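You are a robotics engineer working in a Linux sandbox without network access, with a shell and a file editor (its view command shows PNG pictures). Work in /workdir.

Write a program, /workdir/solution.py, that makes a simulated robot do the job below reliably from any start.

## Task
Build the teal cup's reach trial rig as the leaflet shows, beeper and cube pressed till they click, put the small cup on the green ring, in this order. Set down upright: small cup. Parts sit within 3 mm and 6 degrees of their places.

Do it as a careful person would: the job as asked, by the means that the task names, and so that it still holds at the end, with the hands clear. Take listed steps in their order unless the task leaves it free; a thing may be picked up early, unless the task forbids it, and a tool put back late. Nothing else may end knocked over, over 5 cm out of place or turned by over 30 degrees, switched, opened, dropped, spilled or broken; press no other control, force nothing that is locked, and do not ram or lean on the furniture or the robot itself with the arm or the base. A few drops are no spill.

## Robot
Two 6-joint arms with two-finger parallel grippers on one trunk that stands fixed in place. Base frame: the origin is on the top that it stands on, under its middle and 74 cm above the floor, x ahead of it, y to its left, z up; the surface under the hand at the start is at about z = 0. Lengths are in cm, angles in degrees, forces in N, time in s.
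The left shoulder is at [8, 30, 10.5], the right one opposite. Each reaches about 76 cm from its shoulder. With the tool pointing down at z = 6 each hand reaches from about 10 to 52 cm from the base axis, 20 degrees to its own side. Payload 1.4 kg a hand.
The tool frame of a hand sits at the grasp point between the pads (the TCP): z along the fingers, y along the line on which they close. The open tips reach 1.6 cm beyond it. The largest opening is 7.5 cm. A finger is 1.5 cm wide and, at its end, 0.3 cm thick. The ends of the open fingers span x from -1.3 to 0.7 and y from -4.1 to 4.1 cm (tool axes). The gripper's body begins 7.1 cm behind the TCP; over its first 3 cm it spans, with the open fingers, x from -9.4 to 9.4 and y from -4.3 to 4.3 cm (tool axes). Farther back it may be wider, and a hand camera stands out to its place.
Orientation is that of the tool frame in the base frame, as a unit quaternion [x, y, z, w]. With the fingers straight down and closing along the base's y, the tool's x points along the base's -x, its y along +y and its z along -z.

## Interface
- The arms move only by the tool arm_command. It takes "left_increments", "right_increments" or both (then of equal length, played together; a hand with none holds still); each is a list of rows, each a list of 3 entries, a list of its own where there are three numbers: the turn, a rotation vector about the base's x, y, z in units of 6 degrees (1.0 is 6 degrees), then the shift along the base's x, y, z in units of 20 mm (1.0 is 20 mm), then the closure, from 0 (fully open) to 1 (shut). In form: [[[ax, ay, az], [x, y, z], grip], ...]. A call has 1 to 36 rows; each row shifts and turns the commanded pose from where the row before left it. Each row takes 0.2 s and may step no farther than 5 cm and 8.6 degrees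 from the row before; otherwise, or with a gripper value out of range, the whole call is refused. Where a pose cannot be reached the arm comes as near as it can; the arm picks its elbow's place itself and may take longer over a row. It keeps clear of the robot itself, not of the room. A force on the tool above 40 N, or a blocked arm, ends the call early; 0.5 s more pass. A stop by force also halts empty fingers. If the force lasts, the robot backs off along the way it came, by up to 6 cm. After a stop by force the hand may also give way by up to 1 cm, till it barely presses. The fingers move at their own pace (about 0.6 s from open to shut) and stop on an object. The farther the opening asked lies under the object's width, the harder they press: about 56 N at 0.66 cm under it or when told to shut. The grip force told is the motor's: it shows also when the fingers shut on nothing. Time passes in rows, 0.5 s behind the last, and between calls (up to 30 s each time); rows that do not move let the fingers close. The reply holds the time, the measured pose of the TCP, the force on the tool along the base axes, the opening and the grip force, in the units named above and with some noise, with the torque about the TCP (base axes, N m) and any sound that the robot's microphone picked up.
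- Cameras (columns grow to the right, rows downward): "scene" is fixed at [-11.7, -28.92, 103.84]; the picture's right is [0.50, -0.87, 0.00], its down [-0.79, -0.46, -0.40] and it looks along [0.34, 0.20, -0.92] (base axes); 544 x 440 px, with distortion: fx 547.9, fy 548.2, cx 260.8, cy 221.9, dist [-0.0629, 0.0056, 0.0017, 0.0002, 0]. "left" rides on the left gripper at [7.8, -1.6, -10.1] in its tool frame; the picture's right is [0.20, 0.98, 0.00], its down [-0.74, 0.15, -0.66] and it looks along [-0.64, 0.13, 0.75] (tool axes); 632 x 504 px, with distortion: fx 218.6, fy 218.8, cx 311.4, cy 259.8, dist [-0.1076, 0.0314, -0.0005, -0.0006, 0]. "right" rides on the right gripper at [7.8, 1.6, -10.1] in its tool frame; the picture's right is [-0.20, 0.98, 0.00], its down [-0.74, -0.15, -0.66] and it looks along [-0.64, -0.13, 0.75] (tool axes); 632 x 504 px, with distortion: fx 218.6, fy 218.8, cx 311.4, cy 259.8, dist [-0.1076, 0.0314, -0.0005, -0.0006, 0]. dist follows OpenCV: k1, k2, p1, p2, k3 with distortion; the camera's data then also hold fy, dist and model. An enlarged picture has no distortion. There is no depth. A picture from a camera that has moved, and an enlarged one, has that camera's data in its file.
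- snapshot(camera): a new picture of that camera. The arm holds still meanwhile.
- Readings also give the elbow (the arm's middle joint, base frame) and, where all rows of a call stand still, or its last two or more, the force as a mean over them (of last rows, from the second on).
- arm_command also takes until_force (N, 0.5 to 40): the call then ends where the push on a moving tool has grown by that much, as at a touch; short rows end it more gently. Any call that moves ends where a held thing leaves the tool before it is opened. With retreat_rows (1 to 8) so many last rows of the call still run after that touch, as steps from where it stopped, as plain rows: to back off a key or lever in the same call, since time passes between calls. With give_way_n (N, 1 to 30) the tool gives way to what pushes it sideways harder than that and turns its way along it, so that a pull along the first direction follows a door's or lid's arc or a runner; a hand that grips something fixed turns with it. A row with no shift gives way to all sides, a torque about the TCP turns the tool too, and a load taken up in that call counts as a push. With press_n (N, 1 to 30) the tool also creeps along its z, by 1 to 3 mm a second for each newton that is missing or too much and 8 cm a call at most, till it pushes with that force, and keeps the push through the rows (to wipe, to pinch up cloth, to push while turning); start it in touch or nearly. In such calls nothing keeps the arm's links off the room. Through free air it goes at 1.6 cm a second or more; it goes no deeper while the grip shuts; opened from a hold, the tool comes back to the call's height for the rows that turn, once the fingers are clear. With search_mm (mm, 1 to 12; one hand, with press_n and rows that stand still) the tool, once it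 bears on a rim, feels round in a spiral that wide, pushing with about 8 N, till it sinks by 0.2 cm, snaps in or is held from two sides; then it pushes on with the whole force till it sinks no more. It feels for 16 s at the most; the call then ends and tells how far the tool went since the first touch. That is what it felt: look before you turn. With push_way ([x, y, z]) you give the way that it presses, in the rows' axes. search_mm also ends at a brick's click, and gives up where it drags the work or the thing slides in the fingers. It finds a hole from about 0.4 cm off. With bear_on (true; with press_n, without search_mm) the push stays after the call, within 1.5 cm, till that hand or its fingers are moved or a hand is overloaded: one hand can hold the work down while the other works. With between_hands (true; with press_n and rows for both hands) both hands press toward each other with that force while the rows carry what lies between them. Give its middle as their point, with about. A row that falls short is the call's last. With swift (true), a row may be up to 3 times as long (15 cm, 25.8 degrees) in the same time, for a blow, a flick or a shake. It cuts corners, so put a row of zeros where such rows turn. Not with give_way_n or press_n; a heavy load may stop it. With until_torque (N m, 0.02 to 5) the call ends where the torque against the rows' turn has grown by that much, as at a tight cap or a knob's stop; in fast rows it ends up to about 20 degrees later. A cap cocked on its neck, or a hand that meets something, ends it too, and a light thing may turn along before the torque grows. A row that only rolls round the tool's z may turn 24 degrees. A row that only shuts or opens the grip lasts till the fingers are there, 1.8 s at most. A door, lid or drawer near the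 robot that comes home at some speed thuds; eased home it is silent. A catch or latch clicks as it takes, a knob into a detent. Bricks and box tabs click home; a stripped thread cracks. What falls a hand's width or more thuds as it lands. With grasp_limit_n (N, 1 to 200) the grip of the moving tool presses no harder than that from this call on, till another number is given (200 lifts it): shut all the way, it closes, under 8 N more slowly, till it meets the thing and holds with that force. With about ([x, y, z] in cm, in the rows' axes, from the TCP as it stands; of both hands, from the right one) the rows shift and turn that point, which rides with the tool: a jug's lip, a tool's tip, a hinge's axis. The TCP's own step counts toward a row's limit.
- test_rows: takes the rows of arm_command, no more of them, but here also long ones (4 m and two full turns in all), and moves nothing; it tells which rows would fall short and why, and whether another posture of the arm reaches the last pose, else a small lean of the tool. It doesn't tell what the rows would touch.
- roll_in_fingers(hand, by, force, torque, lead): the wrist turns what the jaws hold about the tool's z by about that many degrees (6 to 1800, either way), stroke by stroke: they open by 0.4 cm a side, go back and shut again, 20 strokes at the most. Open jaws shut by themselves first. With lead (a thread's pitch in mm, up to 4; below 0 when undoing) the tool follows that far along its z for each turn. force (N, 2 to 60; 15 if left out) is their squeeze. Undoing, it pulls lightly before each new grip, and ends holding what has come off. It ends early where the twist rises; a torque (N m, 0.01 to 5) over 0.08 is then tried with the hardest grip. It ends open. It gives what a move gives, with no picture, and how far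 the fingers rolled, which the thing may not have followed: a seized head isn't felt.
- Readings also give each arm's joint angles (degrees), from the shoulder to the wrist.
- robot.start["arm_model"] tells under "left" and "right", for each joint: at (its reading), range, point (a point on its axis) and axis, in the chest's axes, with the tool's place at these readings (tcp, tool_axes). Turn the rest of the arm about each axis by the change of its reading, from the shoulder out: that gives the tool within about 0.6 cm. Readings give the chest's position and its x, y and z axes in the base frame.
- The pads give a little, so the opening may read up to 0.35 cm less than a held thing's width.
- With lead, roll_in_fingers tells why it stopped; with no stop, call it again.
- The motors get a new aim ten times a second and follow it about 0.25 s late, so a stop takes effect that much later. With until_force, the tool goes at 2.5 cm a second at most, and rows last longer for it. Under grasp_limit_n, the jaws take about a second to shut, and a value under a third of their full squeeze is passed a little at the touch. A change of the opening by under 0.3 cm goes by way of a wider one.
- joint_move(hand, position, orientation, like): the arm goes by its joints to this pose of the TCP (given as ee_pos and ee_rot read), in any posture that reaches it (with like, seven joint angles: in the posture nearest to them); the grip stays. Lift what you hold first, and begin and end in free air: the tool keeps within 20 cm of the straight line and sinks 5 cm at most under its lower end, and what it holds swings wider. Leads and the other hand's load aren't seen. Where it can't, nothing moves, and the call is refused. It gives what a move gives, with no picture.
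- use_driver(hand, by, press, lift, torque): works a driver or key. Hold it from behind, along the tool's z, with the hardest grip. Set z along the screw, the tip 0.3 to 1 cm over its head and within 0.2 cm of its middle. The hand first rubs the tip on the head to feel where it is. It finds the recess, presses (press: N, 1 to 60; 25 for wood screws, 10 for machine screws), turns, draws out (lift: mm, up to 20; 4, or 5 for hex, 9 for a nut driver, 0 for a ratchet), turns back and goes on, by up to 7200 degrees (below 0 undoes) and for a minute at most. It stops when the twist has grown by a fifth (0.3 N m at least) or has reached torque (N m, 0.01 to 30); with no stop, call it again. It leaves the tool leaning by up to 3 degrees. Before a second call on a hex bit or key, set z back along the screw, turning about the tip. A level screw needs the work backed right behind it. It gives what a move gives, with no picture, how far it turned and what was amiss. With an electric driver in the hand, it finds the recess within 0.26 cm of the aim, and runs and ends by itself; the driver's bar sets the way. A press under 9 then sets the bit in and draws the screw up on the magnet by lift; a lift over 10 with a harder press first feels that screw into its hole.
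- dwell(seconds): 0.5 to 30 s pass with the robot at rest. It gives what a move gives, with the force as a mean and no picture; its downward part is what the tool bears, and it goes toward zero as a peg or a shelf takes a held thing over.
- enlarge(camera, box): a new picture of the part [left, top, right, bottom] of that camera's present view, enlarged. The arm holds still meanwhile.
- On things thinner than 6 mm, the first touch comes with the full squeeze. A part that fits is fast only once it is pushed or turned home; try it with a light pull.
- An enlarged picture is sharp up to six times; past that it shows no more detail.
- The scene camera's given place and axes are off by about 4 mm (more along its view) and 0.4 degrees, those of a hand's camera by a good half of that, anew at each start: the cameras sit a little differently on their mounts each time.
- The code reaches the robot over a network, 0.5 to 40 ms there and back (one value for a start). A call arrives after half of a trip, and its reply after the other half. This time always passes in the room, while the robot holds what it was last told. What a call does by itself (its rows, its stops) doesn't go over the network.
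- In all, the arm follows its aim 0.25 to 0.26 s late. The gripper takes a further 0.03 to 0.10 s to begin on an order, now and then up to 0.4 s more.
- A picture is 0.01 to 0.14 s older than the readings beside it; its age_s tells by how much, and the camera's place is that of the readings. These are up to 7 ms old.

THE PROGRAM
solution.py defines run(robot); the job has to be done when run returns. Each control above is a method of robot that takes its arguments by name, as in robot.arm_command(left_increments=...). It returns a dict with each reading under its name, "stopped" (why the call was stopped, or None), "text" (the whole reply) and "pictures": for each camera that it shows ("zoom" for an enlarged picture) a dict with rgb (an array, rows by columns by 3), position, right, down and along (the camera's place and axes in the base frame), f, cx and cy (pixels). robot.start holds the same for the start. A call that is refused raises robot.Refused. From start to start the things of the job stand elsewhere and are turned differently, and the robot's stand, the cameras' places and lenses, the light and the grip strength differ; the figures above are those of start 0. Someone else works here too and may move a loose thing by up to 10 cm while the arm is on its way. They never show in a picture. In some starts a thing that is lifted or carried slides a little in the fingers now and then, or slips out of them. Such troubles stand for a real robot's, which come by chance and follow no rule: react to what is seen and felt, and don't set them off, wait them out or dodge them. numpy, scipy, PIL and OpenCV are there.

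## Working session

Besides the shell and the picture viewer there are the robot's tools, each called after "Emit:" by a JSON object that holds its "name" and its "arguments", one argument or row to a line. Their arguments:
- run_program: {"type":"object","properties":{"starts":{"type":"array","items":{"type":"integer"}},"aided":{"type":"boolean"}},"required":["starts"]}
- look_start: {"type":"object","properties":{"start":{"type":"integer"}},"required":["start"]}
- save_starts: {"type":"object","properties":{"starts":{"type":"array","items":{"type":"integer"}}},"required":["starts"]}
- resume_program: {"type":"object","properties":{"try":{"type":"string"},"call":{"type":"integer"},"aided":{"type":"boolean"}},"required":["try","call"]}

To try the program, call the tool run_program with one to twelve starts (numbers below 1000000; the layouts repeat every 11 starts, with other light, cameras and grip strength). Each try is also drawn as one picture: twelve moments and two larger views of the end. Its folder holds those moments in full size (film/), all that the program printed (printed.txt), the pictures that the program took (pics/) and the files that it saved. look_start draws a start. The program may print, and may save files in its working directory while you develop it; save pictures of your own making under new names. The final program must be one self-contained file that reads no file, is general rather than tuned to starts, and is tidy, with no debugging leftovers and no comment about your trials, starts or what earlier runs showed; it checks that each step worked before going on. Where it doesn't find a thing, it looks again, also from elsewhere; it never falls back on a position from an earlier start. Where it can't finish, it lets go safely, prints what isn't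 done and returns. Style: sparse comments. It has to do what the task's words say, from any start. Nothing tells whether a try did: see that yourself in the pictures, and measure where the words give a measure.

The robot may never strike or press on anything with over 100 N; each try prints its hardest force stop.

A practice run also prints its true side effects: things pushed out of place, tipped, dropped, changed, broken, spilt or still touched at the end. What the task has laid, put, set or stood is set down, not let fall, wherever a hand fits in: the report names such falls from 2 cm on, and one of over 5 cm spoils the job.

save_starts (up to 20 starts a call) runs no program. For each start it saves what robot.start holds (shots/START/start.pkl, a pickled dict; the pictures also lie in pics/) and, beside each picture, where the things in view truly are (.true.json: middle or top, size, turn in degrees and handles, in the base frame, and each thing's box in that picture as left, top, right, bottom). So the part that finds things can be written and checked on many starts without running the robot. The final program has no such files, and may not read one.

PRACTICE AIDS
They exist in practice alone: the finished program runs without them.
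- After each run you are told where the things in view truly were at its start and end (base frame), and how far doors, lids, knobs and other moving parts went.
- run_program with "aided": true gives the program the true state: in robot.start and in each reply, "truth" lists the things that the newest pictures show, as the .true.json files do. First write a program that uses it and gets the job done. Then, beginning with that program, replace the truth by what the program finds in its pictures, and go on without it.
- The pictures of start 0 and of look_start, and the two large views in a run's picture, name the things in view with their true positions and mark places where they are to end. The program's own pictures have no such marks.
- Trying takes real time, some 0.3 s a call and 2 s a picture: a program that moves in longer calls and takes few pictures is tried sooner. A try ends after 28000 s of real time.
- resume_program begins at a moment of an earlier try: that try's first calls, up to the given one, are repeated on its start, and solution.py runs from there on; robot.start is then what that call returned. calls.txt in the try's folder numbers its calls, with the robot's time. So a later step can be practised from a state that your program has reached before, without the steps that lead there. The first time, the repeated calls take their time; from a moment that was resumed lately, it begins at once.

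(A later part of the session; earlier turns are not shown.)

```bash
cd /workdir; cat src/g_job.py
```

```text
# ---------------------------------------------------------------- the job

@dataclass
class Part:
    grip_height: float      # of the pads above the underside
    width: float            # between the pads
    leans: tuple            # of the hand, the best liked first
    period: int             # the turn after which the part looks the same
    lift: float             # that frees it from where it stands
    slide: float            # between the pads that calls for a new grip; none for parts that would topple outside a holder
    entry: float            # the height over its place at which it meets its seat
    force: float            # that brings it home; none if it is just set down
    clicks: bool = False
    squeeze: float = 200
    spare: float = 16       # the tilt from which it rights itself gently when let go


PARTS = dict(
    beeper=Part(2.55, 3.92, (0, 10, -10), 15, 2.5, 0.7, 0.6, 10, clicks=True),
    post=Part(7.6, 2.0, (25, 15, 35, 5, -5), 90, 4.2, np.inf, 2.2, 10, spare=0),
    screen=Part(5.0, 0.45, (15, 25, 5, -5, 35), 180, 3.2, np.inf, 8.8, 5),
    rail=Part(2.05, 2.85, (10, 0, 20, -10, 30), 180, 3.0, 0.7, 1.03, 12, spare=28),
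    cube=Part(2.3, 3.6, (15, 25, 5, 35, -5), 90, 3.0, 1.2, 1.2, 10, clicks=True),
    cup=Part(5.6, 6.6, (20, 30, 10, 0, 40, -10), 15, 3.5, 1.2, 0.55, 0, squeeze=18))
SURVEY = np.array([[22, y, 0] for y in (-30, -2, -52, 14)], float)
CLEAR = 3.5                 # the height of the grasp point over a part at which the fingertips are well clear of it
TURNING = 0.55              # the cost of mounting a part turned against the way it lies in the kit


class Job:
    def __init__(self, robot):
        self.robot, self.arm = robot, Arm(robot)
        self.world = World(robot, self.arm)
        self.planner, self.things = Planner(self.arm, self.world), self.world.things
        self.sockets, self.done, self.troubled = {}, [], False
        self.origin = None              # pose and carrier of the held part before it was picked up
        self.width = None               # of the held part between the pads
        self.rest = None                # where it is to be set down, if it is being righted
        self.turn = None                # how it is to be turned on its seat
        self.doubted = np.zeros(3)      # where a part was last unclear from close up, and was looked at again

    # ---- moving and looking

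    def park_left_arm(self):
        start = reading_pose(self.robot.start, "left")
        shoulder = frame((6, 30, 0))
        poses = [raised(start, 3 * k) for k in range(2)]
        poses += [shoulder @ frame(yaw=5 * k) @ inverse(shoulder) @ poses[-1] for k in range(1, 8)]
        self.robot.arm_command(left_increments=increments(np.array(poses), 0))

    def travel(self, q, opening=None):
        if opening is not None:
            self.arm.closure = 1 - opening / 7.5
        self.arm.follow(self.planner.route(q, max(self.arm.opening, opening or 0)))

    def look_at(self, spot, rank):
        q = self.planner.viewpoints(spot)[rank]
        if norm(q - self.arm.q) > 4:
            self.travel(q)
        self.world.snapshot()

    def survey(self):
        """Finds the base, the board with the parts on it, and the cup."""
        world = self.world
        first = world.views[0]
        for rank in range(3):
            for spot in SURVEY:
                self.look_at(spot, rank)
                if first:
                    world.calibrate([first, world.views[0]])
                    first = None
                self.recognise()
                if all(name in self.things for name in ("base", "board", "cup")):
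                    return
        raise Lost("not found: " + ", ".join(name for name in ("base", "board", "cup") if name not in self.things))

    def recognise(self):
        if "base" in self.things:
            self.world.confirm([self.things["base"]], {})
        for name in ("base", "board", "cup"):
            if name not in self.things:
                thing = Thing(name, frame((0, 0, 0)))
                parts = [Thing(n, frame((*at, BOARD_TOP)), carrier=thing) for n, at in KIT.items()] if name == "board" else []
                self.things.update({t.name: t for t in [thing] + parts})
                if not self.world.seek(thing, [part for part in parts if part.kind != "post"]):
                    for t in [thing] + parts:
                        del self.things[t.name]

    def find(self, thing):
        """Looks for a thing that isn't where it was: in the latest picture first, then from other places."""
        thing.carrier, thing.strayed = None, thing.kind not in ANCHORS
        looks = [(thing.centre, rank) for rank in range(3)] + [(spot, 0) for spot in SURVEY]
        while True:
            self.world.take_bearings(thing)
            if self.world.seek(thing, reach=13) or self.world.seek(thing):
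                return
            if not looks:
                raise Lost(f"the {thing.name} was not found")
            self.look_at(*looks.pop(0))

    def see_loose(self, thing):
        """Measures a part in the latest snapshot. False if it turned out to be elsewhere, or another way up."""
        world = self.world
        helpers = [t for t in self.things.values() if t is not thing and norm(t.place - thing.place) < 22 and t.kind != "cup"]
        own = {t: planar(0.05, 0.3) for t in helpers if t.kind not in ANCHORS}
        height, tilt = (0.2, 2.0) if thing.strayed else (0.03, 1.0 if thing.kind in ("post", "screen") else 0.3)
        pivot = thing.centre if thing.strayed else thing.place
        own[thing] = about(thing, pivot) * spread([0.3, 0.3, height], [tilt, tilt, 2.0])
        if world.confirm([thing], own, helpers, {thing: own[thing] * [3.5, 3.5, 2.5, 2.5, 2.5, 2.5]}):
            world.find_ends(thing, 10)
            world.enlarge(apply(thing.pose, hull_points(thing)))
            if thing.strayed and world.tell_faces(thing):
                return False
            if world.confirm([thing], {**own, thing: own[thing] * 0.4}, helpers, search=False) or not thing.strayed:
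                if thing.strayed and world.gap_under(thing, thing.pose) < 0.2:
                    thing.pose = world.grounded(thing, thing.pose)
                return True
        self.find(thing)
        return False

    def examine(self, thing):
        """Finds out from above how a part lies that has fallen or been moved."""
        for rank in (0, 0, 1, 2, 3):
            self.look_at(thing.centre, rank)
            if self.see_loose(thing):
                break
        else:
            raise Trouble(f"the {thing.name} was not seen clearly")
        standing = self.world.standing(thing)
        if tilt_of(thing.pose) < 3 and norm(standing[:3, 3] - thing.place) < 0.35:
            thing.pose, thing.strayed = standing, False

    def see_held(self):
        """Measures the part in the hand, which may have slid."""
        world, held = self.world, self.world.held
        self.keep_hold()
        world.snapshot()
        world.follow_slide()
        if not self.is_near(held):
            world.find_ends(held, 3)
        return world.confirm([held], {held: world.in_hand()}, wider={held: world.in_hand(4)})

    def see_seat(self):
        """Measures the held part against the rig. False if the base had to be looked for elsewhere."""
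        world, base, held = self.world, self.things["base"], self.world.held
        if not self.see_held():
            raise Trouble(f"the {held.name} is not seen in the hand")
        own = {t: self.play(t) for t in self.mounted}
        if not world.confirm([base], {**own, held: world.in_hand(0.5)}, [held, *self.mounted]):
            self.find(base)
            return False
        foot = hull_points(held)
        foot = foot[foot[:, 2] < 2.5]
        world.enlarge(np.vstack([apply(held.pose, foot), apply(raised(held.pose, -2), foot)]))
        world.confirm([base, held], {**own, held: world.in_hand(0.6)}, self.mounted, search=False)
        return True

    @property
    def mounted(self):
        return [thing for thing in self.things.values() if thing.carrier is self.things["base"]]

    @staticmethod
    def play(thing):
        """How a mounted part may sit."""
        if thing.kind == "cup":
            return spread([0.15, 0.15, 0.01], 0.1)
        return spread(0.03, [0.6, 0.6, 1.0]) if thing.kind == "post" else spread([0.1, 0.1, 0.05], 0.5)

    # ---- where the parts belong

    def seat(self, thing):
        base = self.things["base"].pose
        if thing.kind in ("beeper", "cup"):
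            return base @ frame((*(BEEPER_SEAT if thing.kind == "beeper" else CUP_SEAT), PLATE_TOP))
        if thing.kind == "post":
            return base @ frame((self.sockets[thing.name] * POST_X, POST_Y, PLATE_TOP))
        if thing.kind == "cube":
            return self.things["rail"].pose @ frame((0, 0, 1.8))
        left, right = (apply(self.things[name].pose, POST_LENGTH * UP) for name in sorted(self.sockets, key=self.sockets.get))
        return frame((left + right) / 2 - PARTS[thing.kind].entry * UP, np.arctan2(*(right - left)[1::-1]) / DEG)

    # ---- picking up

    def choose_grasp(self, thing):
        """The tool's pose in the part's frame that suits both where it stands and where it goes."""
        part, seat = PARTS[thing.kind], self.seat(thing)
        grasps = np.array([[tool_frame((0, 0, part.grip_height), yaw, lean) @ frame((0.2, 0, 0))
                            for yaw in range(0, 360, part.period)] for lean in part.leans])
        opening, top = min(7.5, part.width + 2), thing.high[2] - part.grip_height + CLEAR
        q, there = self.planner.rate(thing.pose @ grasps, opening)
        there += 0.3 * self.planner.rate(raised(thing.pose, max(top, part.lift)) @ grasps, opening)[1]
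        seated, here = self.planner.rate(seat @ grasps, opening - 0.6, without=thing)
        here += self.planner.rate(raised(seat, part.entry + 0.3) @ grasps, part.width, without=thing)[1]
        cost = there[:, :, None] + here[:, None, :] + np.abs(q[:, :, None, 5] - seated[:, None, :, 5]) / 300
        cost += (np.abs(q[..., 5]) / 300 + 0.15 * np.arange(len(part.leans))[:, None])[..., None]
        cost += TURNING * (thing.kind not in ROUND) * (1 - np.eye(grasps.shape[1]))
        lean, yaw, _ = np.unravel_index(cost.argmin(), cost.shape)
        return grasps[lean, yaw]

    def choose_righting(self, thing):
        """A grasp on a fallen part, and a pose on a free spot that is a quarter turn nearer to upright.

        Where there is no room to lean the hand, the part is first moved into the open as it lies.
        The rail is taken by its peg.
        """
        part, rate, is_post = PARTS[thing.kind], partial(self.planner.rate, wary=True), thing.kind == "post"
        aim, short, width = thing.middle, min(0, thing.middle[2] - 2, thing.high[0] - 2), part.width
        if thing.kind == "rail":
            aim, short, width = (0, 0, 2.7), -1.15, PEG_WIDTH
        opening = min(7.5, width + 2)
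        likes = np.array([thing.pose @ thing.tipped(end) @ frame(yaw=yaw)
                          for end in ((0, 180) if is_post else (0,)) for yaw in range(0, 360, part.period)])
        across, hinge = (likes @ frame(yaw=thing.hinge))[:, 2, :2].T
        likes = likes[(np.abs(hinge) < np.abs(hinge).min() + 0.15) & (across < 0.15)]
        grasps = np.array([tool_frame(aim, thing.hinge + yaw, lean) @ frame(short * UP)
                           for yaw in (0, 180) for lean in range(-180, 180, 4)])
        picks = likes[:, None] @ grasps
        there = np.full(picks.shape[:2], np.inf)
        there[picks[..., 2, 2] < -0.6] = rate(picks[picks[..., 2, 2] < -0.6], opening)[1]
        places, spares = self.planner.free_places(thing), np.unique(np.linspace(0, part.spare, 3))
        if not len(places):
            raise Lost(f"there is no room to set the {thing.name} upright")

        def downward(tilt, limit=0.4):
            return (thing.at_rest(tilt) @ grasps)[:, 2, 2] < -limit

        lying, best = min(90 * round(tilt_of(thing.pose) / 90), 90 if is_post else 180), (25.0, None, None, None)
        in_the_open = self.rest is not None and norm(apply(self.rest, thing.middle) - thing.centre) < 1.5
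        far = norm(places[:, :3, 3] - thing.centre)[:, None] / 30
        for tilt, penalty in ((max(lying - 90, 0), far), (lying, far + (12 if in_the_open else 5))):
            if tilt and penalty.min() < best[0]:
                later = grasps[downward(tilt, 0.6) & downward(tilt - 90 + spares[-1])][::2]
                penalty = penalty + rate((places @ thing.at_rest(tilt))[:, None] @ later, opening, without=thing)[1].min(1)[:, None]
            rests = places[:, None] @ np.array([thing.at_rest(tilt + spare) for spare in spares])
            pick_cost = np.where(downward(tilt + spares[-1]), there.min(0), np.inf)
            for k in np.argsort(pick_cost)[:20]:
                if pick_cost[k] + penalty.min() + 1 < best[0]:
                    cost = pick_cost[k] + rate(rests @ grasps[k], opening, without=thing)[1] + spares / 10 + penalty
                    if cost.min() < best[0]:
                        best = cost.min(), likes[there[:, k].argmin()], grasps[k], rests.reshape(-1, 4, 4)[cost.argmin()]
        _, like, grasp, rest = best
        if like is None:
            raise Lost(f"the {thing.name} lies where the hand cannot get at it")
        thing.pose = like
        return grasp, width, rest

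    def plan_pick(self, thing):
        """The grasp, the width between the pads, and where the part is to be set down if it can't be mounted from there."""
        if tilt_of(thing.pose) < 25:
            grasp, width = self.choose_grasp(thing), PARTS[thing.kind].width
            posture = self.arm.solve(thing.pose @ grasp)[0]
            if thing.kind != "rail" or self.planner.clearances(posture[None], width + 2).min() > 0:
                return grasp, width, None
        return self.choose_righting(thing)

    def scout(self, thing):
        """Looks at a part from high over its grasp, to learn the arm's errors there before the fingers come near."""
        self.travel(self.arm.solve(raised(thing.pose @ self.choose_grasp(thing), 11))[0])
        self.world.snapshot()
        self.world.take_bearings()

    def close_in(self, thing, grasp):
        """Brings the open fingers round a part. False if it wasn't where it had been seen."""
        arm, world = self.arm, self.world
        tolerance = spread([0.1, 0.1, 0.12], [0.8, 0.8, 1.0])

        def target(height=0.0):
            return raised(thing.pose if tilt_of(thing.pose) > 7 else frame(thing.place, yaw_of(thing.pose)), height) @ grasp

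        above, expected = thing.top + CLEAR - target()[2, 3], thing.centre
        self.travel(arm.solve(target(above))[0], min(7.5, self.width + 2.2))
        world.snapshot()
        if not self.see_loose(thing) or norm(thing.centre - expected) > 1.0:
            return False
        arm.straight(target(above - 1.4))
        arm.settle(target(above - 1.4), (0, 0, 0), 2 * tolerance, 3)
        arm.straight(target())
        world.snapshot()
        doubt = about(thing, thing.centre) * spread(0.2, 1.5) if thing.strayed else planar(0.15, 1.0)
        clear = world.confirm([thing], {thing: doubt}, [self.things["board"]]) and world.find_ends(thing, 0)
        if not clear and norm(thing.centre - self.doubted) > 0.5:
            self.doubted, thing.strayed = thing.centre, True
            arm.straight(raised(arm.now, above))
            return False
        arm.settle(target(), (0, 0, 0), tolerance, 4)
        return True

    def pick(self, thing):
        """Takes a part into the hand, having first set it upright if it has fallen over."""
        arm, world, part = self.arm, self.world, PARTS[thing.kind]
        for _ in range(8):
            arm.clicked, self.turn = False, None
            if world.held:
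                self.put_down(self.rest, None)
                thing.pose, thing.strayed = raised(thing.pose, -world.gap_under(thing, thing.pose)), True
            if thing.strayed:
                self.examine(thing)
            grasp, self.width, self.rest = self.plan_pick(thing)
            if not self.close_in(thing, grasp):
                continue
            self.origin = thing.pose, thing.carrier
            height = max(part.lift, part.entry + 1.5) if norm(self.offset(thing)[:2]) < 1.2 else part.lift
            world.take(thing, grasp)
            arm.jaws(0, grasp_limit_n=part.squeeze)
            if not (self.is_held() and self.lift(thing, height)):
                self.release(self.origin[1])
            elif self.rest is None:
                return
        raise Trouble(f"the {thing.name} could not be picked up")

    def lift(self, thing, height):
        """Lifts a gripped part clear. False if it slid too far for a safe hold and was set down again."""
        arm, floor, first, rise = self.arm, self.origin[0][2, 3], self.tip, 0.0
        for _ in range(3):
            arm.straight(raised(arm.now, height - rise), stride=1.0)
            self.see_held()
            rise = thing.place[2] - floor
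            if norm(self.tip - first) > PARTS[thing.kind].slide:
                arm.straight(raised(arm.now, -rise), stride=1.0, free=False)
                self.world.carry()
                rise = thing.place[2] - floor
                if rise < 0.3:
                    return False
            elif rise > height - 0.6:
                break
        return True

    def is_held(self):
        return abs(self.arm.opening - self.width) < min(0.45, self.width / 2)

    def keep_hold(self):
        if not self.is_held():
            raise Trouble(f"the {self.world.held.name} has left the fingers")

    def put_down(self, pose, carrier):
        """Sets the held part down at a pose that is not on the rig."""
        arm, world, thing = self.arm, self.world, self.world.held
        above = raised(pose, PARTS[thing.kind].lift)
        self.travel(arm.solve(above @ inverse(world.grip), self.tip)[0])
        self.see_held()
        world.take_bearings()
        arm.settle(above @ inverse(world.grip), self.tip, 2 * self.tolerance(thing), 3)
        arm.straight(raised(pose, -0.25) @ inverse(world.grip), self.tip, stride=0.8, free=False)
        self.release(carrier)

    def release(self, carrier):
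        arm, thing = self.arm, self.world.held
        self.world.leave(carrier)
        arm.jaws(min(7.5, max(arm.opening, self.width) + 1.4))
        arm.straight(raised(arm.now, thing.top + CLEAR - arm.now[2, 3]), stride=1.0)

    # ---- putting in place

    def choose_turn(self, thing):
        """Which of the part's like turns on its seat suits the arm best."""
        part, tip = PARTS[thing.kind], self.world.grip[:3, 3]
        turns = np.array([frame(yaw=yaw) for yaw in range(0, 360, part.period)])
        poses = self.seat(thing) @ turns @ inverse(self.world.grip)
        held, self.world.held = self.world.held, None
        q, cost = self.planner.rate(poses, min(7.5, part.width + 1.4), tip, without=thing)
        cost += self.planner.rate(raised(poses, part.entry + 0.3), part.width, tip, without=thing)[1]
        self.world.held = held
        cost[1:] += TURNING * (thing.kind not in ROUND)
        return turns[(cost + np.abs(q[:, 5] - self.arm.q[5]) / 300).argmin()]

    def offset(self, thing):
        """How far a part is from its place, in the axes of that place."""
        self.world.carry()
        return apply(inverse(self.seat(thing)), thing.place)

    def over_seat(self, height, shift=(0, 0)):
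        """The tool's pose that puts the held part so high over its place."""
        return self.seat(self.world.held) @ frame((*shift, height)) @ self.turn @ inverse(self.world.grip)

    @property
    def tip(self):
        return self.world.grip[:3, 3]

    @staticmethod
    def tolerance(thing):
        if thing.kind in ROUND:
            return spread([0.045, 0.045, 0.12] if thing.kind == "beeper" else [0.07, 0.07, 0.15], [1.2, 1.2, 12])
        return spread([0.045, 0.045, 0.12], [0.7, 0.7, 0.35 if thing.kind in ("screen", "rail") else 1.0])

    def line_up(self, thing, shift):
        """Brings the held part just over its seat and measures it there."""
        arm, entry, tolerance = self.arm, PARTS[thing.kind].entry, self.tolerance(thing)
        for _ in range(8):
            if self.has_clicked(thing):
                return
            if norm(self.offset(thing)[:2]) > 1.5 or self.turn is None:
                self.turn = self.choose_turn(thing)
                self.travel(arm.solve(self.over_seat(entry + 2.4), self.tip)[0])
                self.see_seat()
                continue
            arm.straight(self.over_seat(entry + 0.35), self.tip, stride=1.0)
            arm.settle(self.over_seat(entry + 0.3), self.tip, 2 * tolerance, 3)
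            if self.see_seat() and norm(self.offset(thing)[:2]) < 0.5 and self.offset(thing)[2] > entry - 0.1:
                arm.settle(self.over_seat(entry + 0.25, shift), self.tip, tolerance)
                return
        raise Trouble(f"the {thing.name} could not be lined up")

    def insert(self, thing, shift):
        """Lowers the held part in stages and presses it home, unless it catches on something."""
        arm, part = self.arm, PARTS[thing.kind]
        first = max(part.entry - 0.7, 0)
        for height in np.linspace(first, 0, int(np.ceil(first / 2.8)) + 1):
            if self.has_clicked(thing):
                break
            if height == first:
                arm.nudge(self.over_seat(height, shift), self.tip, self.tolerance(thing) * [1, 1, 1, 2, 2, 1], free=False)
            else:
                arm.straight(self.over_seat(height), self.tip, stride=0.8, free=False)
            for force in (4, 8):
                if self.offset(thing)[2] > height + 0.25:
                    arm.push(-force * UP, self.tip)
            if self.offset(thing)[2] > height + 0.3 and not arm.clicked:
                break
        if arm.clicked or self.offset(thing)[2] < 0.3:
            for force in (part.force / 2, part.force, 18, 26, 34):
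                if force <= part.force or part.clicks and not arm.clicked:
                    arm.push(-force * UP, self.tip)
        arm.push(-1 * UP, self.tip)
        return self.has_clicked(thing) if part.clicks else self.see_seat() and self.is_home(thing)

    def set_down(self, thing):
        """Lowers a part that has no seat to guide it until it just touches, and centres it there."""
        arm = self.arm
        arm.straight(self.over_seat(0.2), self.tip, stride=0.8)
        for attempt in range(5):
            arm.settle(self.over_seat(0.15), self.tip, self.tolerance(thing))
            if not self.see_seat():
                return False
            if self.is_home(thing, 0.11 + 0.02 * attempt):
                return True
        return False

    def place(self, thing):
        arm, part = self.arm, PARTS[thing.kind]
        self.turn = None
        for attempt in range(8):
            shift = 0.08 * (attempt > 1) * np.array([np.cos(2.4 * attempt), np.sin(2.4 * attempt)])
            self.line_up(thing, shift)
            if self.insert(thing, shift) if part.force else self.set_down(thing):
                return self.release(self.things["base"])
            self.keep_hold()
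            arm.straight(raised(arm.now, max(0, part.entry + 0.5 - self.offset(thing)[2])), stride=1.0, free=False)
        raise Trouble(f"the {thing.name} did not go into its place")

    def is_home(self, thing, slack=0.3):
        if norm(self.offset(thing)[:2]) > slack or tilt_of(thing.pose) > 5:
            return False
        foot = hull_points(thing)
        return apply(inverse(self.seat(thing)) @ thing.pose, foot[foot[:, 2] == thing.low[2]])[:, 2].max() < 0.4

    def is_near(self, thing):
        offset = self.offset(thing)
        return self.turn is not None and norm(offset[:2]) < 1.2 and offset[2] < PARTS[thing.kind].entry + 3.5

    def has_clicked(self, thing):
        self.arm.clicked &= PARTS[thing.kind].clicks and self.is_near(thing)
        return self.arm.clicked

    def see_mounted(self, thing):
        """Measures a part that has been let go of in its place, from other sides too if need be."""
        world, base = self.world, self.things["base"]
        offset = self.offset(thing)
        thing.pose = self.seat(thing) @ frame((*offset[:2] * (thing.kind == "cup"), 0)) @ self.turn
        own = {t: self.play(t) for t in self.mounted}
        world.unsettle("base", 0.1, 0.5)
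        world.snapshot()
        for rank in range(3):
            if world.confirm([base, thing], own, self.mounted, {thing: 4 * own[thing]}):
                return self.is_home(thing, 0.25)
            self.look_at(thing.place, rank)
            if not world.confirm([base], {}):
                world.seek(base)
        return False

    def recover(self):
        """Gets the hand into free air. A part that has left it is taken to be right below, until it is seen."""
        thing = self.world.held
        if thing and (self.has_clicked(thing) or not self.is_held()):
            near = self.is_near(thing)
            self.release(self.things["base"] if near else None)
            if not near:
                thing.pose, thing.strayed = self.world.standing(thing), True
        else:
            self.arm.back_off(3)

    def mount(self, thing):
        if thing not in self.mounted:
            if not self.world.held or self.rest is not None:
                self.pick(thing)
            self.place(thing)
        clicked, seen = self.has_clicked(thing), self.see_mounted(thing)
        if not (clicked if PARTS[thing.kind].clicks else seen):
            thing.carrier, thing.strayed = None, thing.strayed or not seen
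            raise Trouble(f"the {thing.name} is not home")

    # ---- the whole job

    def persist(self, step, *args, tries=8):
        for _ in range(tries):
            try:
                if self.troubled:
                    self.recover()
                self.troubled = False
                return step(*args)
            except (Trouble, self.robot.Refused) as trouble:
                print(f"Setback: {trouble}.")
                self.troubled = True
        raise Lost("too many setbacks")

    def assign_sockets(self):
        """The post nearer to the base goes first, into the socket that lies farther from the board."""
        base, board = self.things["base"], self.things["board"]
        posts = sorted(("post 1", "post 2"), key=lambda name: norm(self.things[name].place - base.place))
        far = -np.sign(apply(inverse(base.pose), board.place)[0])
        self.sockets = {posts[0]: far, posts[1]: -far}

    def build(self):
        self.park_left_arm()
        self.persist(self.survey)
        self.assign_sockets()
        self.persist(self.scout, self.things["beeper"])
        for name in ("beeper", *self.sockets, "screen", "rail", "cube", "cup"):
            self.persist(self.mount, self.things[name])
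            self.done.append(name)

    def withdraw(self):
        """Sets down whatever is still held, back where it came from if possible, and takes the hand away from the rig."""
        thing = self.world.held
        if thing:
            place, others = self.origin, self.planner.free_places(thing)
            if len(others):
                self.origin = max(others, key=lambda pose: pose[:3, 0] @ thing.pose[:3, 0]), None
            self.put_down(*place)
        if "base" in self.things:
            self.travel(self.planner.viewpoints(self.things["base"].place + 8 * UP)[0])


def run(robot):
    job = Job(robot)
    for stage in (job.build, partial(job.persist, job.withdraw, tries=3)):
        try:
            stage()
        except (Lost, robot.Refused) as reason:
            print(f"Stopped: {reason}.")
    left = [name for name in (*KIT, "cup") if name not in job.done]
    print("Not in place: " + ", ".join(left) if left else "The rig is built and the cup is on its ring.")
```

```bash
cd /workdir; cat src/a_geom.py src/b_shapes.py
```

```text
"""Builds the reach trial rig with the right arm, guided by model fits in its hand camera's pictures."""
from dataclasses import dataclass
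from functools import partial

import cv2
import numpy as np
from scipy.ndimage import maximum_filter1d
from scipy.spatial import ConvexHull, KDTree
from scipy.spatial.transform import Rotation

DEG = np.pi / 180
UP = np.array([0.0, 0.0, 1.0])


class Trouble(Exception):
    """A step did not work out."""


class Lost(Exception):
    """A thing can't be got at any more."""


# ---------------------------------------------------------------- geometry

def frame(position=(0, 0, 0), yaw=0.0):
    T = np.eye(4)
    c, s = np.cos(yaw * DEG), np.sin(yaw * DEG)
    T[:2, :2] = [[c, -s], [s, c]]
    T[:3, 3] = position
    return T


def tool_frame(position, yaw=0.0, lean=0.0, roll=0.0):
    """Fingers down; a positive lean swings their tips away from the camera's side."""
    T = frame(position)
    T[:3, :3] = Rotation.from_euler("ZYX", [yaw, -lean, roll], degrees=True).as_matrix() * [-1, 1, -1]
    return T


def inverse(T):
    return np.linalg.inv(T)


def apply(T, points):
    points = np.asarray(points, float)
    if T.ndim == 2:
        return points @ T[:3, :3].T + T[:3, 3]
    return (T[..., :3, :3] @ points[..., None])[..., 0] + T[..., :3, 3]


def turn(vector):
    """Rotation matrices for rotation vectors."""
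    angle = norm(vector)[..., None, None] + 1e-12
    K = np.cross(np.eye(3), vector[..., None, :]) / angle
    return np.eye(3) + np.sin(angle) * K + (1 - np.cos(angle)) * K @ K


def nudged(T, twist):
    """T shifted by twist[:3] and turned about its own origin by twist[3:], both in the outer axes."""
    out = T + np.zeros(twist.shape[:-1] + (4, 4))
    out[..., :3, 3] += twist[..., :3]
    out[..., :3, :3] = turn(twist[..., 3:]) @ out[..., :3, :3]
    return out


def twist_between(A, B):
    R = B[..., :3, :3] @ np.swapaxes(A[..., :3, :3], -1, -2)
    vector = Rotation.from_matrix(R.reshape(-1, 3, 3)).as_rotvec().reshape(R.shape[:-1])
    return np.concatenate([B[..., :3, 3] - A[..., :3, 3], vector], -1)


def raised(T, height):
    return frame((0, 0, height)) @ T


def yaw_of(T):
    return np.arctan2(T[1, 0], T[0, 0]) / DEG


def tilt_of(T):
    return np.arccos(np.clip(T[2, 2], -1, 1)) / DEG


def wrap(angle, period=360.0):
    return (angle + period / 2) % period - period / 2


def norm(v):
    return np.linalg.norm(v, axis=-1)


def spread(shift, turn):
    """Standard deviations of a twist, from cm and degrees."""
    return np.r_[np.broadcast_to(shift, 3), np.broadcast_to(turn, 3) * DEG]


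# ---------------------------------------------------------------- shapes

PAINT = dict(
    wood=(205, 165, 100), board=(170, 125, 75), plate=(128, 125, 125), dark=(48, 46, 46), green=(55, 135, 55),
    blue=(50, 80, 180), white=(200, 195, 190), orange=(215, 100, 35), metal=(185, 175, 165), slot=(95, 88, 82),
    teal=(58, 122, 106), yellow=(215, 185, 7), lining=(170, 165, 155), hand=(48, 46, 46))
MATERIAL = {name: k for k, name in enumerate(PAINT)}
TONE_AXES = np.array([[0.2, 0.2, 0.2], [1.0, -1.0, 0.0], [0.45, 0.45, -0.9]], np.float32)


def tone(rgb):
    """Log brightness and two log colour ratios: differences of these don't depend on the light."""
    return np.log(np.asarray(rgb, np.float32) + 10) @ TONE_AXES.T


TONES = tone(list(PAINT.values()))


class Block:
    """A convex solid, given by its corners."""

    def __init__(self, corners, paint):
        self.corners = np.asarray(corners, float)
        self.material = MATERIAL[paint]
        self.planes = np.unique(ConvexHull(self.corners).equations.round(6), axis=0)

    def hit(self, origin, rays):
        rate = rays @ self.planes[:, :3].T
        rate[np.abs(rate) < 1e-9] = 1e-9
        t = -(self.planes[:, :3] @ origin + self.planes[:, 3]) / rate
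        entry = np.where(rate < 0, t, -np.inf)
        face, near = entry.argmax(1), entry.max(1)
        met = (near > 0) & (near < np.where(rate > 0, t, np.inf).min(1))
        return np.where(met, near, np.inf), self.planes[face, :3]

    def edges(self, eye, step):
        on = np.abs(self.corners @ self.planes[:, :3].T + self.planes[:, 3]) < 1e-4
        pairs = np.argwhere(np.triu(on.astype(int) @ on.T >= 2, 1))
        return [line(self.corners[i], self.corners[j], step) for i, j in pairs]


class Tube:
    """An upright tube, or a cylinder if it has no bore."""

    def __init__(self, x, y, bore, radius, z0, z1, paint):
        self.centre = np.array([x, y, 0.0])
        self.bore, self.radius, self.z0, self.z1 = bore, radius, z0, z1
        self.material = MATERIAL[paint]
        angles = np.arange(12) * np.pi / 6
        self.corners = np.array([[x + radius * np.cos(a), y + radius * np.sin(a), z] for a in angles for z in (z0, z1)])

    def hit(self, origin, rays):
        o = origin - self.centre
        best, normal = np.full(len(rays), np.inf), np.zeros_like(rays)
        a, b = (rays[:, :2] ** 2).sum(1) + 1e-12, rays[:, :2] @ o[:2]
        for radius, side in ((self.radius, 1), (self.bore, -1)):
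            if radius > 0:
                root = b * b - a * (o[:2] @ o[:2] - radius ** 2)
                t = (-b - side * np.sqrt(np.abs(root))) / a
                p = o + t[:, None] * rays
                met = (root > 0) & (t > 0) & (t < best) & (p[:, 2] > self.z0) & (p[:, 2] < self.z1)
                best[met], normal[met] = t[met], p[met] * [1, 1, 0] * side / radius
        for z, side in ((self.z1, 1), (self.z0, -1)):
            t = (z - o[2]) / np.where(np.abs(rays[:, 2]) < 1e-9, 1e-9, rays[:, 2])
            r = norm(o[:2] + t[:, None] * rays[:, :2])
            met = (t > 0) & (t < best) & (r >= self.bore) & (r <= self.radius)
            best[met], normal[met] = t[met], UP * side
        return best, normal

    def edges(self, eye, step):
        out = []
        for radius in filter(None, (self.bore, self.radius)):
            a = np.linspace(0, 2 * np.pi, max(16, int(2 * np.pi * radius / step)), endpoint=False)
            outward = np.c_[np.cos(a), np.sin(a), 0 * a]
            out += [(self.centre + radius * outward + UP * z, np.cross(UP, outward)) for z in (self.z0, self.z1)]
        to_eye = (eye - self.centre)[:2]
        if norm(to_eye) > self.radius:
            for side in (1, -1):
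                a = np.arctan2(to_eye[1], to_eye[0]) + side * np.arccos(self.radius / norm(to_eye))
                p = self.centre + self.radius * np.array([np.cos(a), np.sin(a), 0])
                out.append(line(p + UP * self.z0, p + UP * self.z1, step))
        return out


class Band(Tube):
    """A tube whose edges are too faint to be measured."""

    def edges(self, eye, step):
        return []


class Ring(Tube):
    """A level ring of round wire."""

    def __init__(self, x, y, z, radius, wire, paint):
        super().__init__(x, y, radius - wire, radius + wire, z - wire, z + wire, paint)
        self.middle, self.core, self.wire = np.array([x, y, z]), radius, wire

    def hit(self, origin, rays):
        t, normal = super().hit(origin, rays)
        near = np.flatnonzero(np.isfinite(t))
        for _ in range(14):
            p = origin + t[near, None] * rays[near] - self.middle
            out = p - p * [1, 1, 0] * self.core / norm(p[:, :2])[:, None]
            t[near] += norm(out) - self.wire
        normal[near] = out / norm(out)[:, None]
        t[near[norm(out) > self.wire + 0.002]] = np.inf
        return t, normal

    def edges(self, eye, step):
        a = np.linspace(0, 2 * np.pi, int(2 * np.pi * self.core / step), endpoint=False)
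        outward = np.c_[np.cos(a), np.sin(a), 0 * a]
        core, along = self.middle + self.core * outward, np.cross(UP, outward)
        across = np.cross(core - eye, along)
        return [(core + side * self.wire * across / norm(across)[:, None], along) for side in (-1, 1)]


def line(a, b, step):
    length = norm(b - a)
    count = max(1, int(round(length / step * min(1.0, (4.0 / length) ** 0.35))))
    if length < 0.2:
        count = 0
    shares = (np.arange(count) + 1.0) / (count + 1)
    return a + shares[:, None] * (b - a), np.tile((b - a) / length, (count, 1))


def box(x, y, size_x, size_y, z0, z1, paint):
    return Block([[x + a * size_x / 2, y + b * size_y / 2, z] for a in (-1, 1) for b in (-1, 1) for z in (z0, z1)], paint)


def collar(x, y, inner, outer, z0, z1, paint):
    wall, middle = (outer - inner) / 2, (outer + inner) / 4
    return ([box(x + s * middle, y, wall, outer, z0, z1, paint) for s in (-1, 1)]
            + [box(x, y + s * middle, outer, wall, z0, z1, paint) for s in (-1, 1)])


def marker(yaw):
    """The white patches of the pattern on one side of the cube."""
    patches = np.array([(-2, 0, -1, 0), (-1, 0, 0, 1), (0, 1, -2, -1), (1, 2, -1, 1)]) * 0.427
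    return [Block(apply(frame((0, 0, 1.76), yaw), [(x, y, z) for x in (1.8, 1.815) for y in p[:2] for z in p[2:]]), "white")
            for p in patches]


# Every thing has its origin in the middle of its underside; lengths are in cm.
PLATE_TOP, BOARD_TOP, SOCKET_TOP = 1.4, 0.8, 3.6
POST_X, POST_Y, POST_LENGTH = 8.0, 5.5, 11.0
BEEPER_SEAT, CUP_SEAT = (-6.0, -2.0), (4.0, -2.5)
PEG_WIDTH = 0.95
KIT = {"post 1": (-8.5, -0.5), "post 2": (-2.0, -0.5), "cube": (3.5, -0.5), "beeper": (10.0, -0.5),
       "screen": (0.0, 6.0), "rail": (-1.0, -7.5)}
SHAPES = {
    "base": [box(0, 0, 21.92, 15.9, 0, PLATE_TOP, "plate"),
             Tube(*BEEPER_SEAT, 2.06, 2.44, PLATE_TOP, 2.0, "dark"),
             Ring(*CUP_SEAT, 1.63, 4.01, 0.31, "green"),
             *[b for s in (-1, 1) for b in collar(s * POST_X, POST_Y, 2.2, 3.06, PLATE_TOP, SOCKET_TOP, "dark")],
             *[box(s * POST_X, POST_Y, 2.2, 2.2, PLATE_TOP, 1.45, "dark") for s in (-1, 1)]],
    "board": [box(0, 0, 24.96, 18.0, 0, BOARD_TOP, "board"),
              *[b for post in ("post 1", "post 2") for b in collar(*KIT[post], 2.36, 3.02, BOARD_TOP, 2.0, "board")],
              *[box(s * 5, KIT["screen"][1] + t * 0.7, 1.95, 0.8, BOARD_TOP, 2.4, "board") for s in (-1, 1) for t in (-1, 1)]],
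    "beeper": [Tube(0, 0, 0, 1.96, 0, 2.34, "blue"), Tube(0, 0, 0, 1.39, 2.34, 2.37, "white")],
    "post": [box(0, 0, 0.8, 0.8, 0, POST_LENGTH - 0.02, "slot"), box(0, 0, 0.8, 0.8, POST_LENGTH - 0.02, POST_LENGTH, "metal"),
             *[box(a * 0.65, b * 0.65, 0.66, 0.66, 0, POST_LENGTH, "metal") for a in (-1, 1) for b in (-1, 1)]],
    "screen": [box(0, 0, 14.93, 0.43, 0.02, 7.56, "orange")],
    "rail": [box(0, 0, 18.93, 2.85, 1.03, 1.8, "dark"), box(0, 0, PEG_WIDTH, PEG_WIDTH, 1.8, 3.0, "dark"),
             *[box(s * 8.025, 0, 2.88, 2.85, 0, 1.03, "dark") for s in (-1, 1)]],
    "cube": [box(0, 0, 3.6, 3.6, 0, 3.58, "white"), *[b for yaw in range(0, 360, 90) for b in marker(yaw)],
             box(0, 0, 3.62, 2.56, 0.48, 3.04, "dark"), box(0, 0, 2.56, 3.62, 0.48, 3.04, "dark")],
    "cup": [Band(0, 0, 3.18, 3.31, 0, 3.03, "teal"), Tube(0, 0, 3.2, 3.312, 0.22, 0.38, "white"),
            Tube(0, 0, 3.18, 3.33, 3.03, 5.68, "yellow"), Tube(0, 0, 3.18, 3.31, 5.68, 8.08, "teal"),
            Tube(0, 0, 3.16, 3.18, 0.2, 6.85, "lining"), Band(0, 0, 0, 3.16, 0.15, 0.3, "lining")],
}


# Sections of a finger in the tool frame: z, x of its front and back, y of its inside and outside from the jaw's plane.
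FINGER = np.array([[1.56, 0.55, -0.5, 0.02, 0.26], [-1.13, 0.57, -3.0, 0.165, 0.78], [-5.2, 0.58, -7.0, 0.39, 2.42],
                   [-7.1, 0.58, -7.0, 0.39, 2.42]])


def hand_shape(opening, margin=0.0, paint="hand"):
    """The gripper in its tool frame: two tapered fingers, the body and the motor."""
    solids = [Block([[x, side * (opening / 2 + y), z + margin] for z, front, back, inner, outer in FINGER[k:k + 2]
                     for x in (front + margin, back - margin) for y in (inner - margin, outer + margin)], paint)
              for side in (-1, 1) for k in range(3)]
    return solids + [box(-4.1, 0, 10.6, 2 * max(4.8, opening / 2 + 2.6), -9.5, -6.0, "hand"), box(-4.4, 0, 6.6, 6.6, -18, -9.5, "hand")]


class Thing:
    """A rigid thing at an estimated pose. It moves along with its carrier: another thing, or "camera"."""

    def __init__(self, name, pose, solids=None, carrier=None):
        self.name, self.kind, self.pose, self.carrier = name, name.split()[0], pose, carrier
        self.solids = solids or SHAPES[self.kind]
        corners = np.vstack([s.corners for s in self.solids])
        self.corners, self.low, self.high = corners[ConvexHull(corners).vertices], corners.min(0), corners.max(0)
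        self.middle, self.radius = (self.low + self.high) / 2, norm(self.high - self.low) / 2
        self.hinge = 90 * (self.kind == "rail")     # the yaw from its y to the axis about which it tips over
        self.strayed = False

    @property
    def place(self):
        return self.pose[:3, 3]

    @property
    def centre(self):
        return apply(self.pose, self.middle)

    @property
    def top(self):
        return apply(self.pose, self.corners)[:, 2].max()

    def tipped(self, tilt, yaw=0):
        """The move, in its own frame, that tips it over about its middle."""
        axis = frame(yaw=self.hinge + yaw)[:3, 1]
        return nudged(frame(self.middle), np.r_[0, 0, 0, axis * tilt * DEG]) @ frame(-self.middle)

    def at_rest(self, tilt):
        """Its pose when it lies tipped over on the origin."""
        pose = self.tipped(tilt)
        return raised(pose, -apply(pose, self.corners)[:, 2].min())

    def levelled(self):
        """Its pose, turned about its middle till one of its axes is upright."""
        axis = self.pose[:3, np.abs(self.pose[2, :3]).argmax()]
        tilt = Rotation.align_vectors([UP * axis[2]], [axis])[0].as_rotvec()
        return nudged(self.pose @ frame(self.middle), np.r_[0, 0, 0, tilt]) @ frame(-self.middle)


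def cast(things, origin, rays):
    """Distance, material, normal and owner of what each unit ray meets first; the table lies behind it all."""
    distance = np.where(rays[:, 2] < -1e-3, -origin[2] / np.minimum(rays[:, 2], -1e-3), 1e3)
    material, owner = np.full(len(rays), MATERIAL["wood"]), np.full(len(rays), -1)
    normal = np.tile(UP, (len(rays), 1))
    for k, thing in enumerate(things):
        near = np.flatnonzero(norm(np.cross(rays, thing.centre - origin)) < thing.radius + 0.1)
        if not len(near):
            continue
        R = thing.pose[:3, :3]
        local_origin, local_rays = (origin - thing.place) @ R, rays[near] @ R
        for solid in thing.solids:
            t, n = solid.hit(local_origin, local_rays)
            met = t < distance[near]
            at = near[met]
            distance[at], material[at], normal[at], owner[at] = t[met], solid.material, n[met] @ R.T, k
    return distance, material, normal, owner
```

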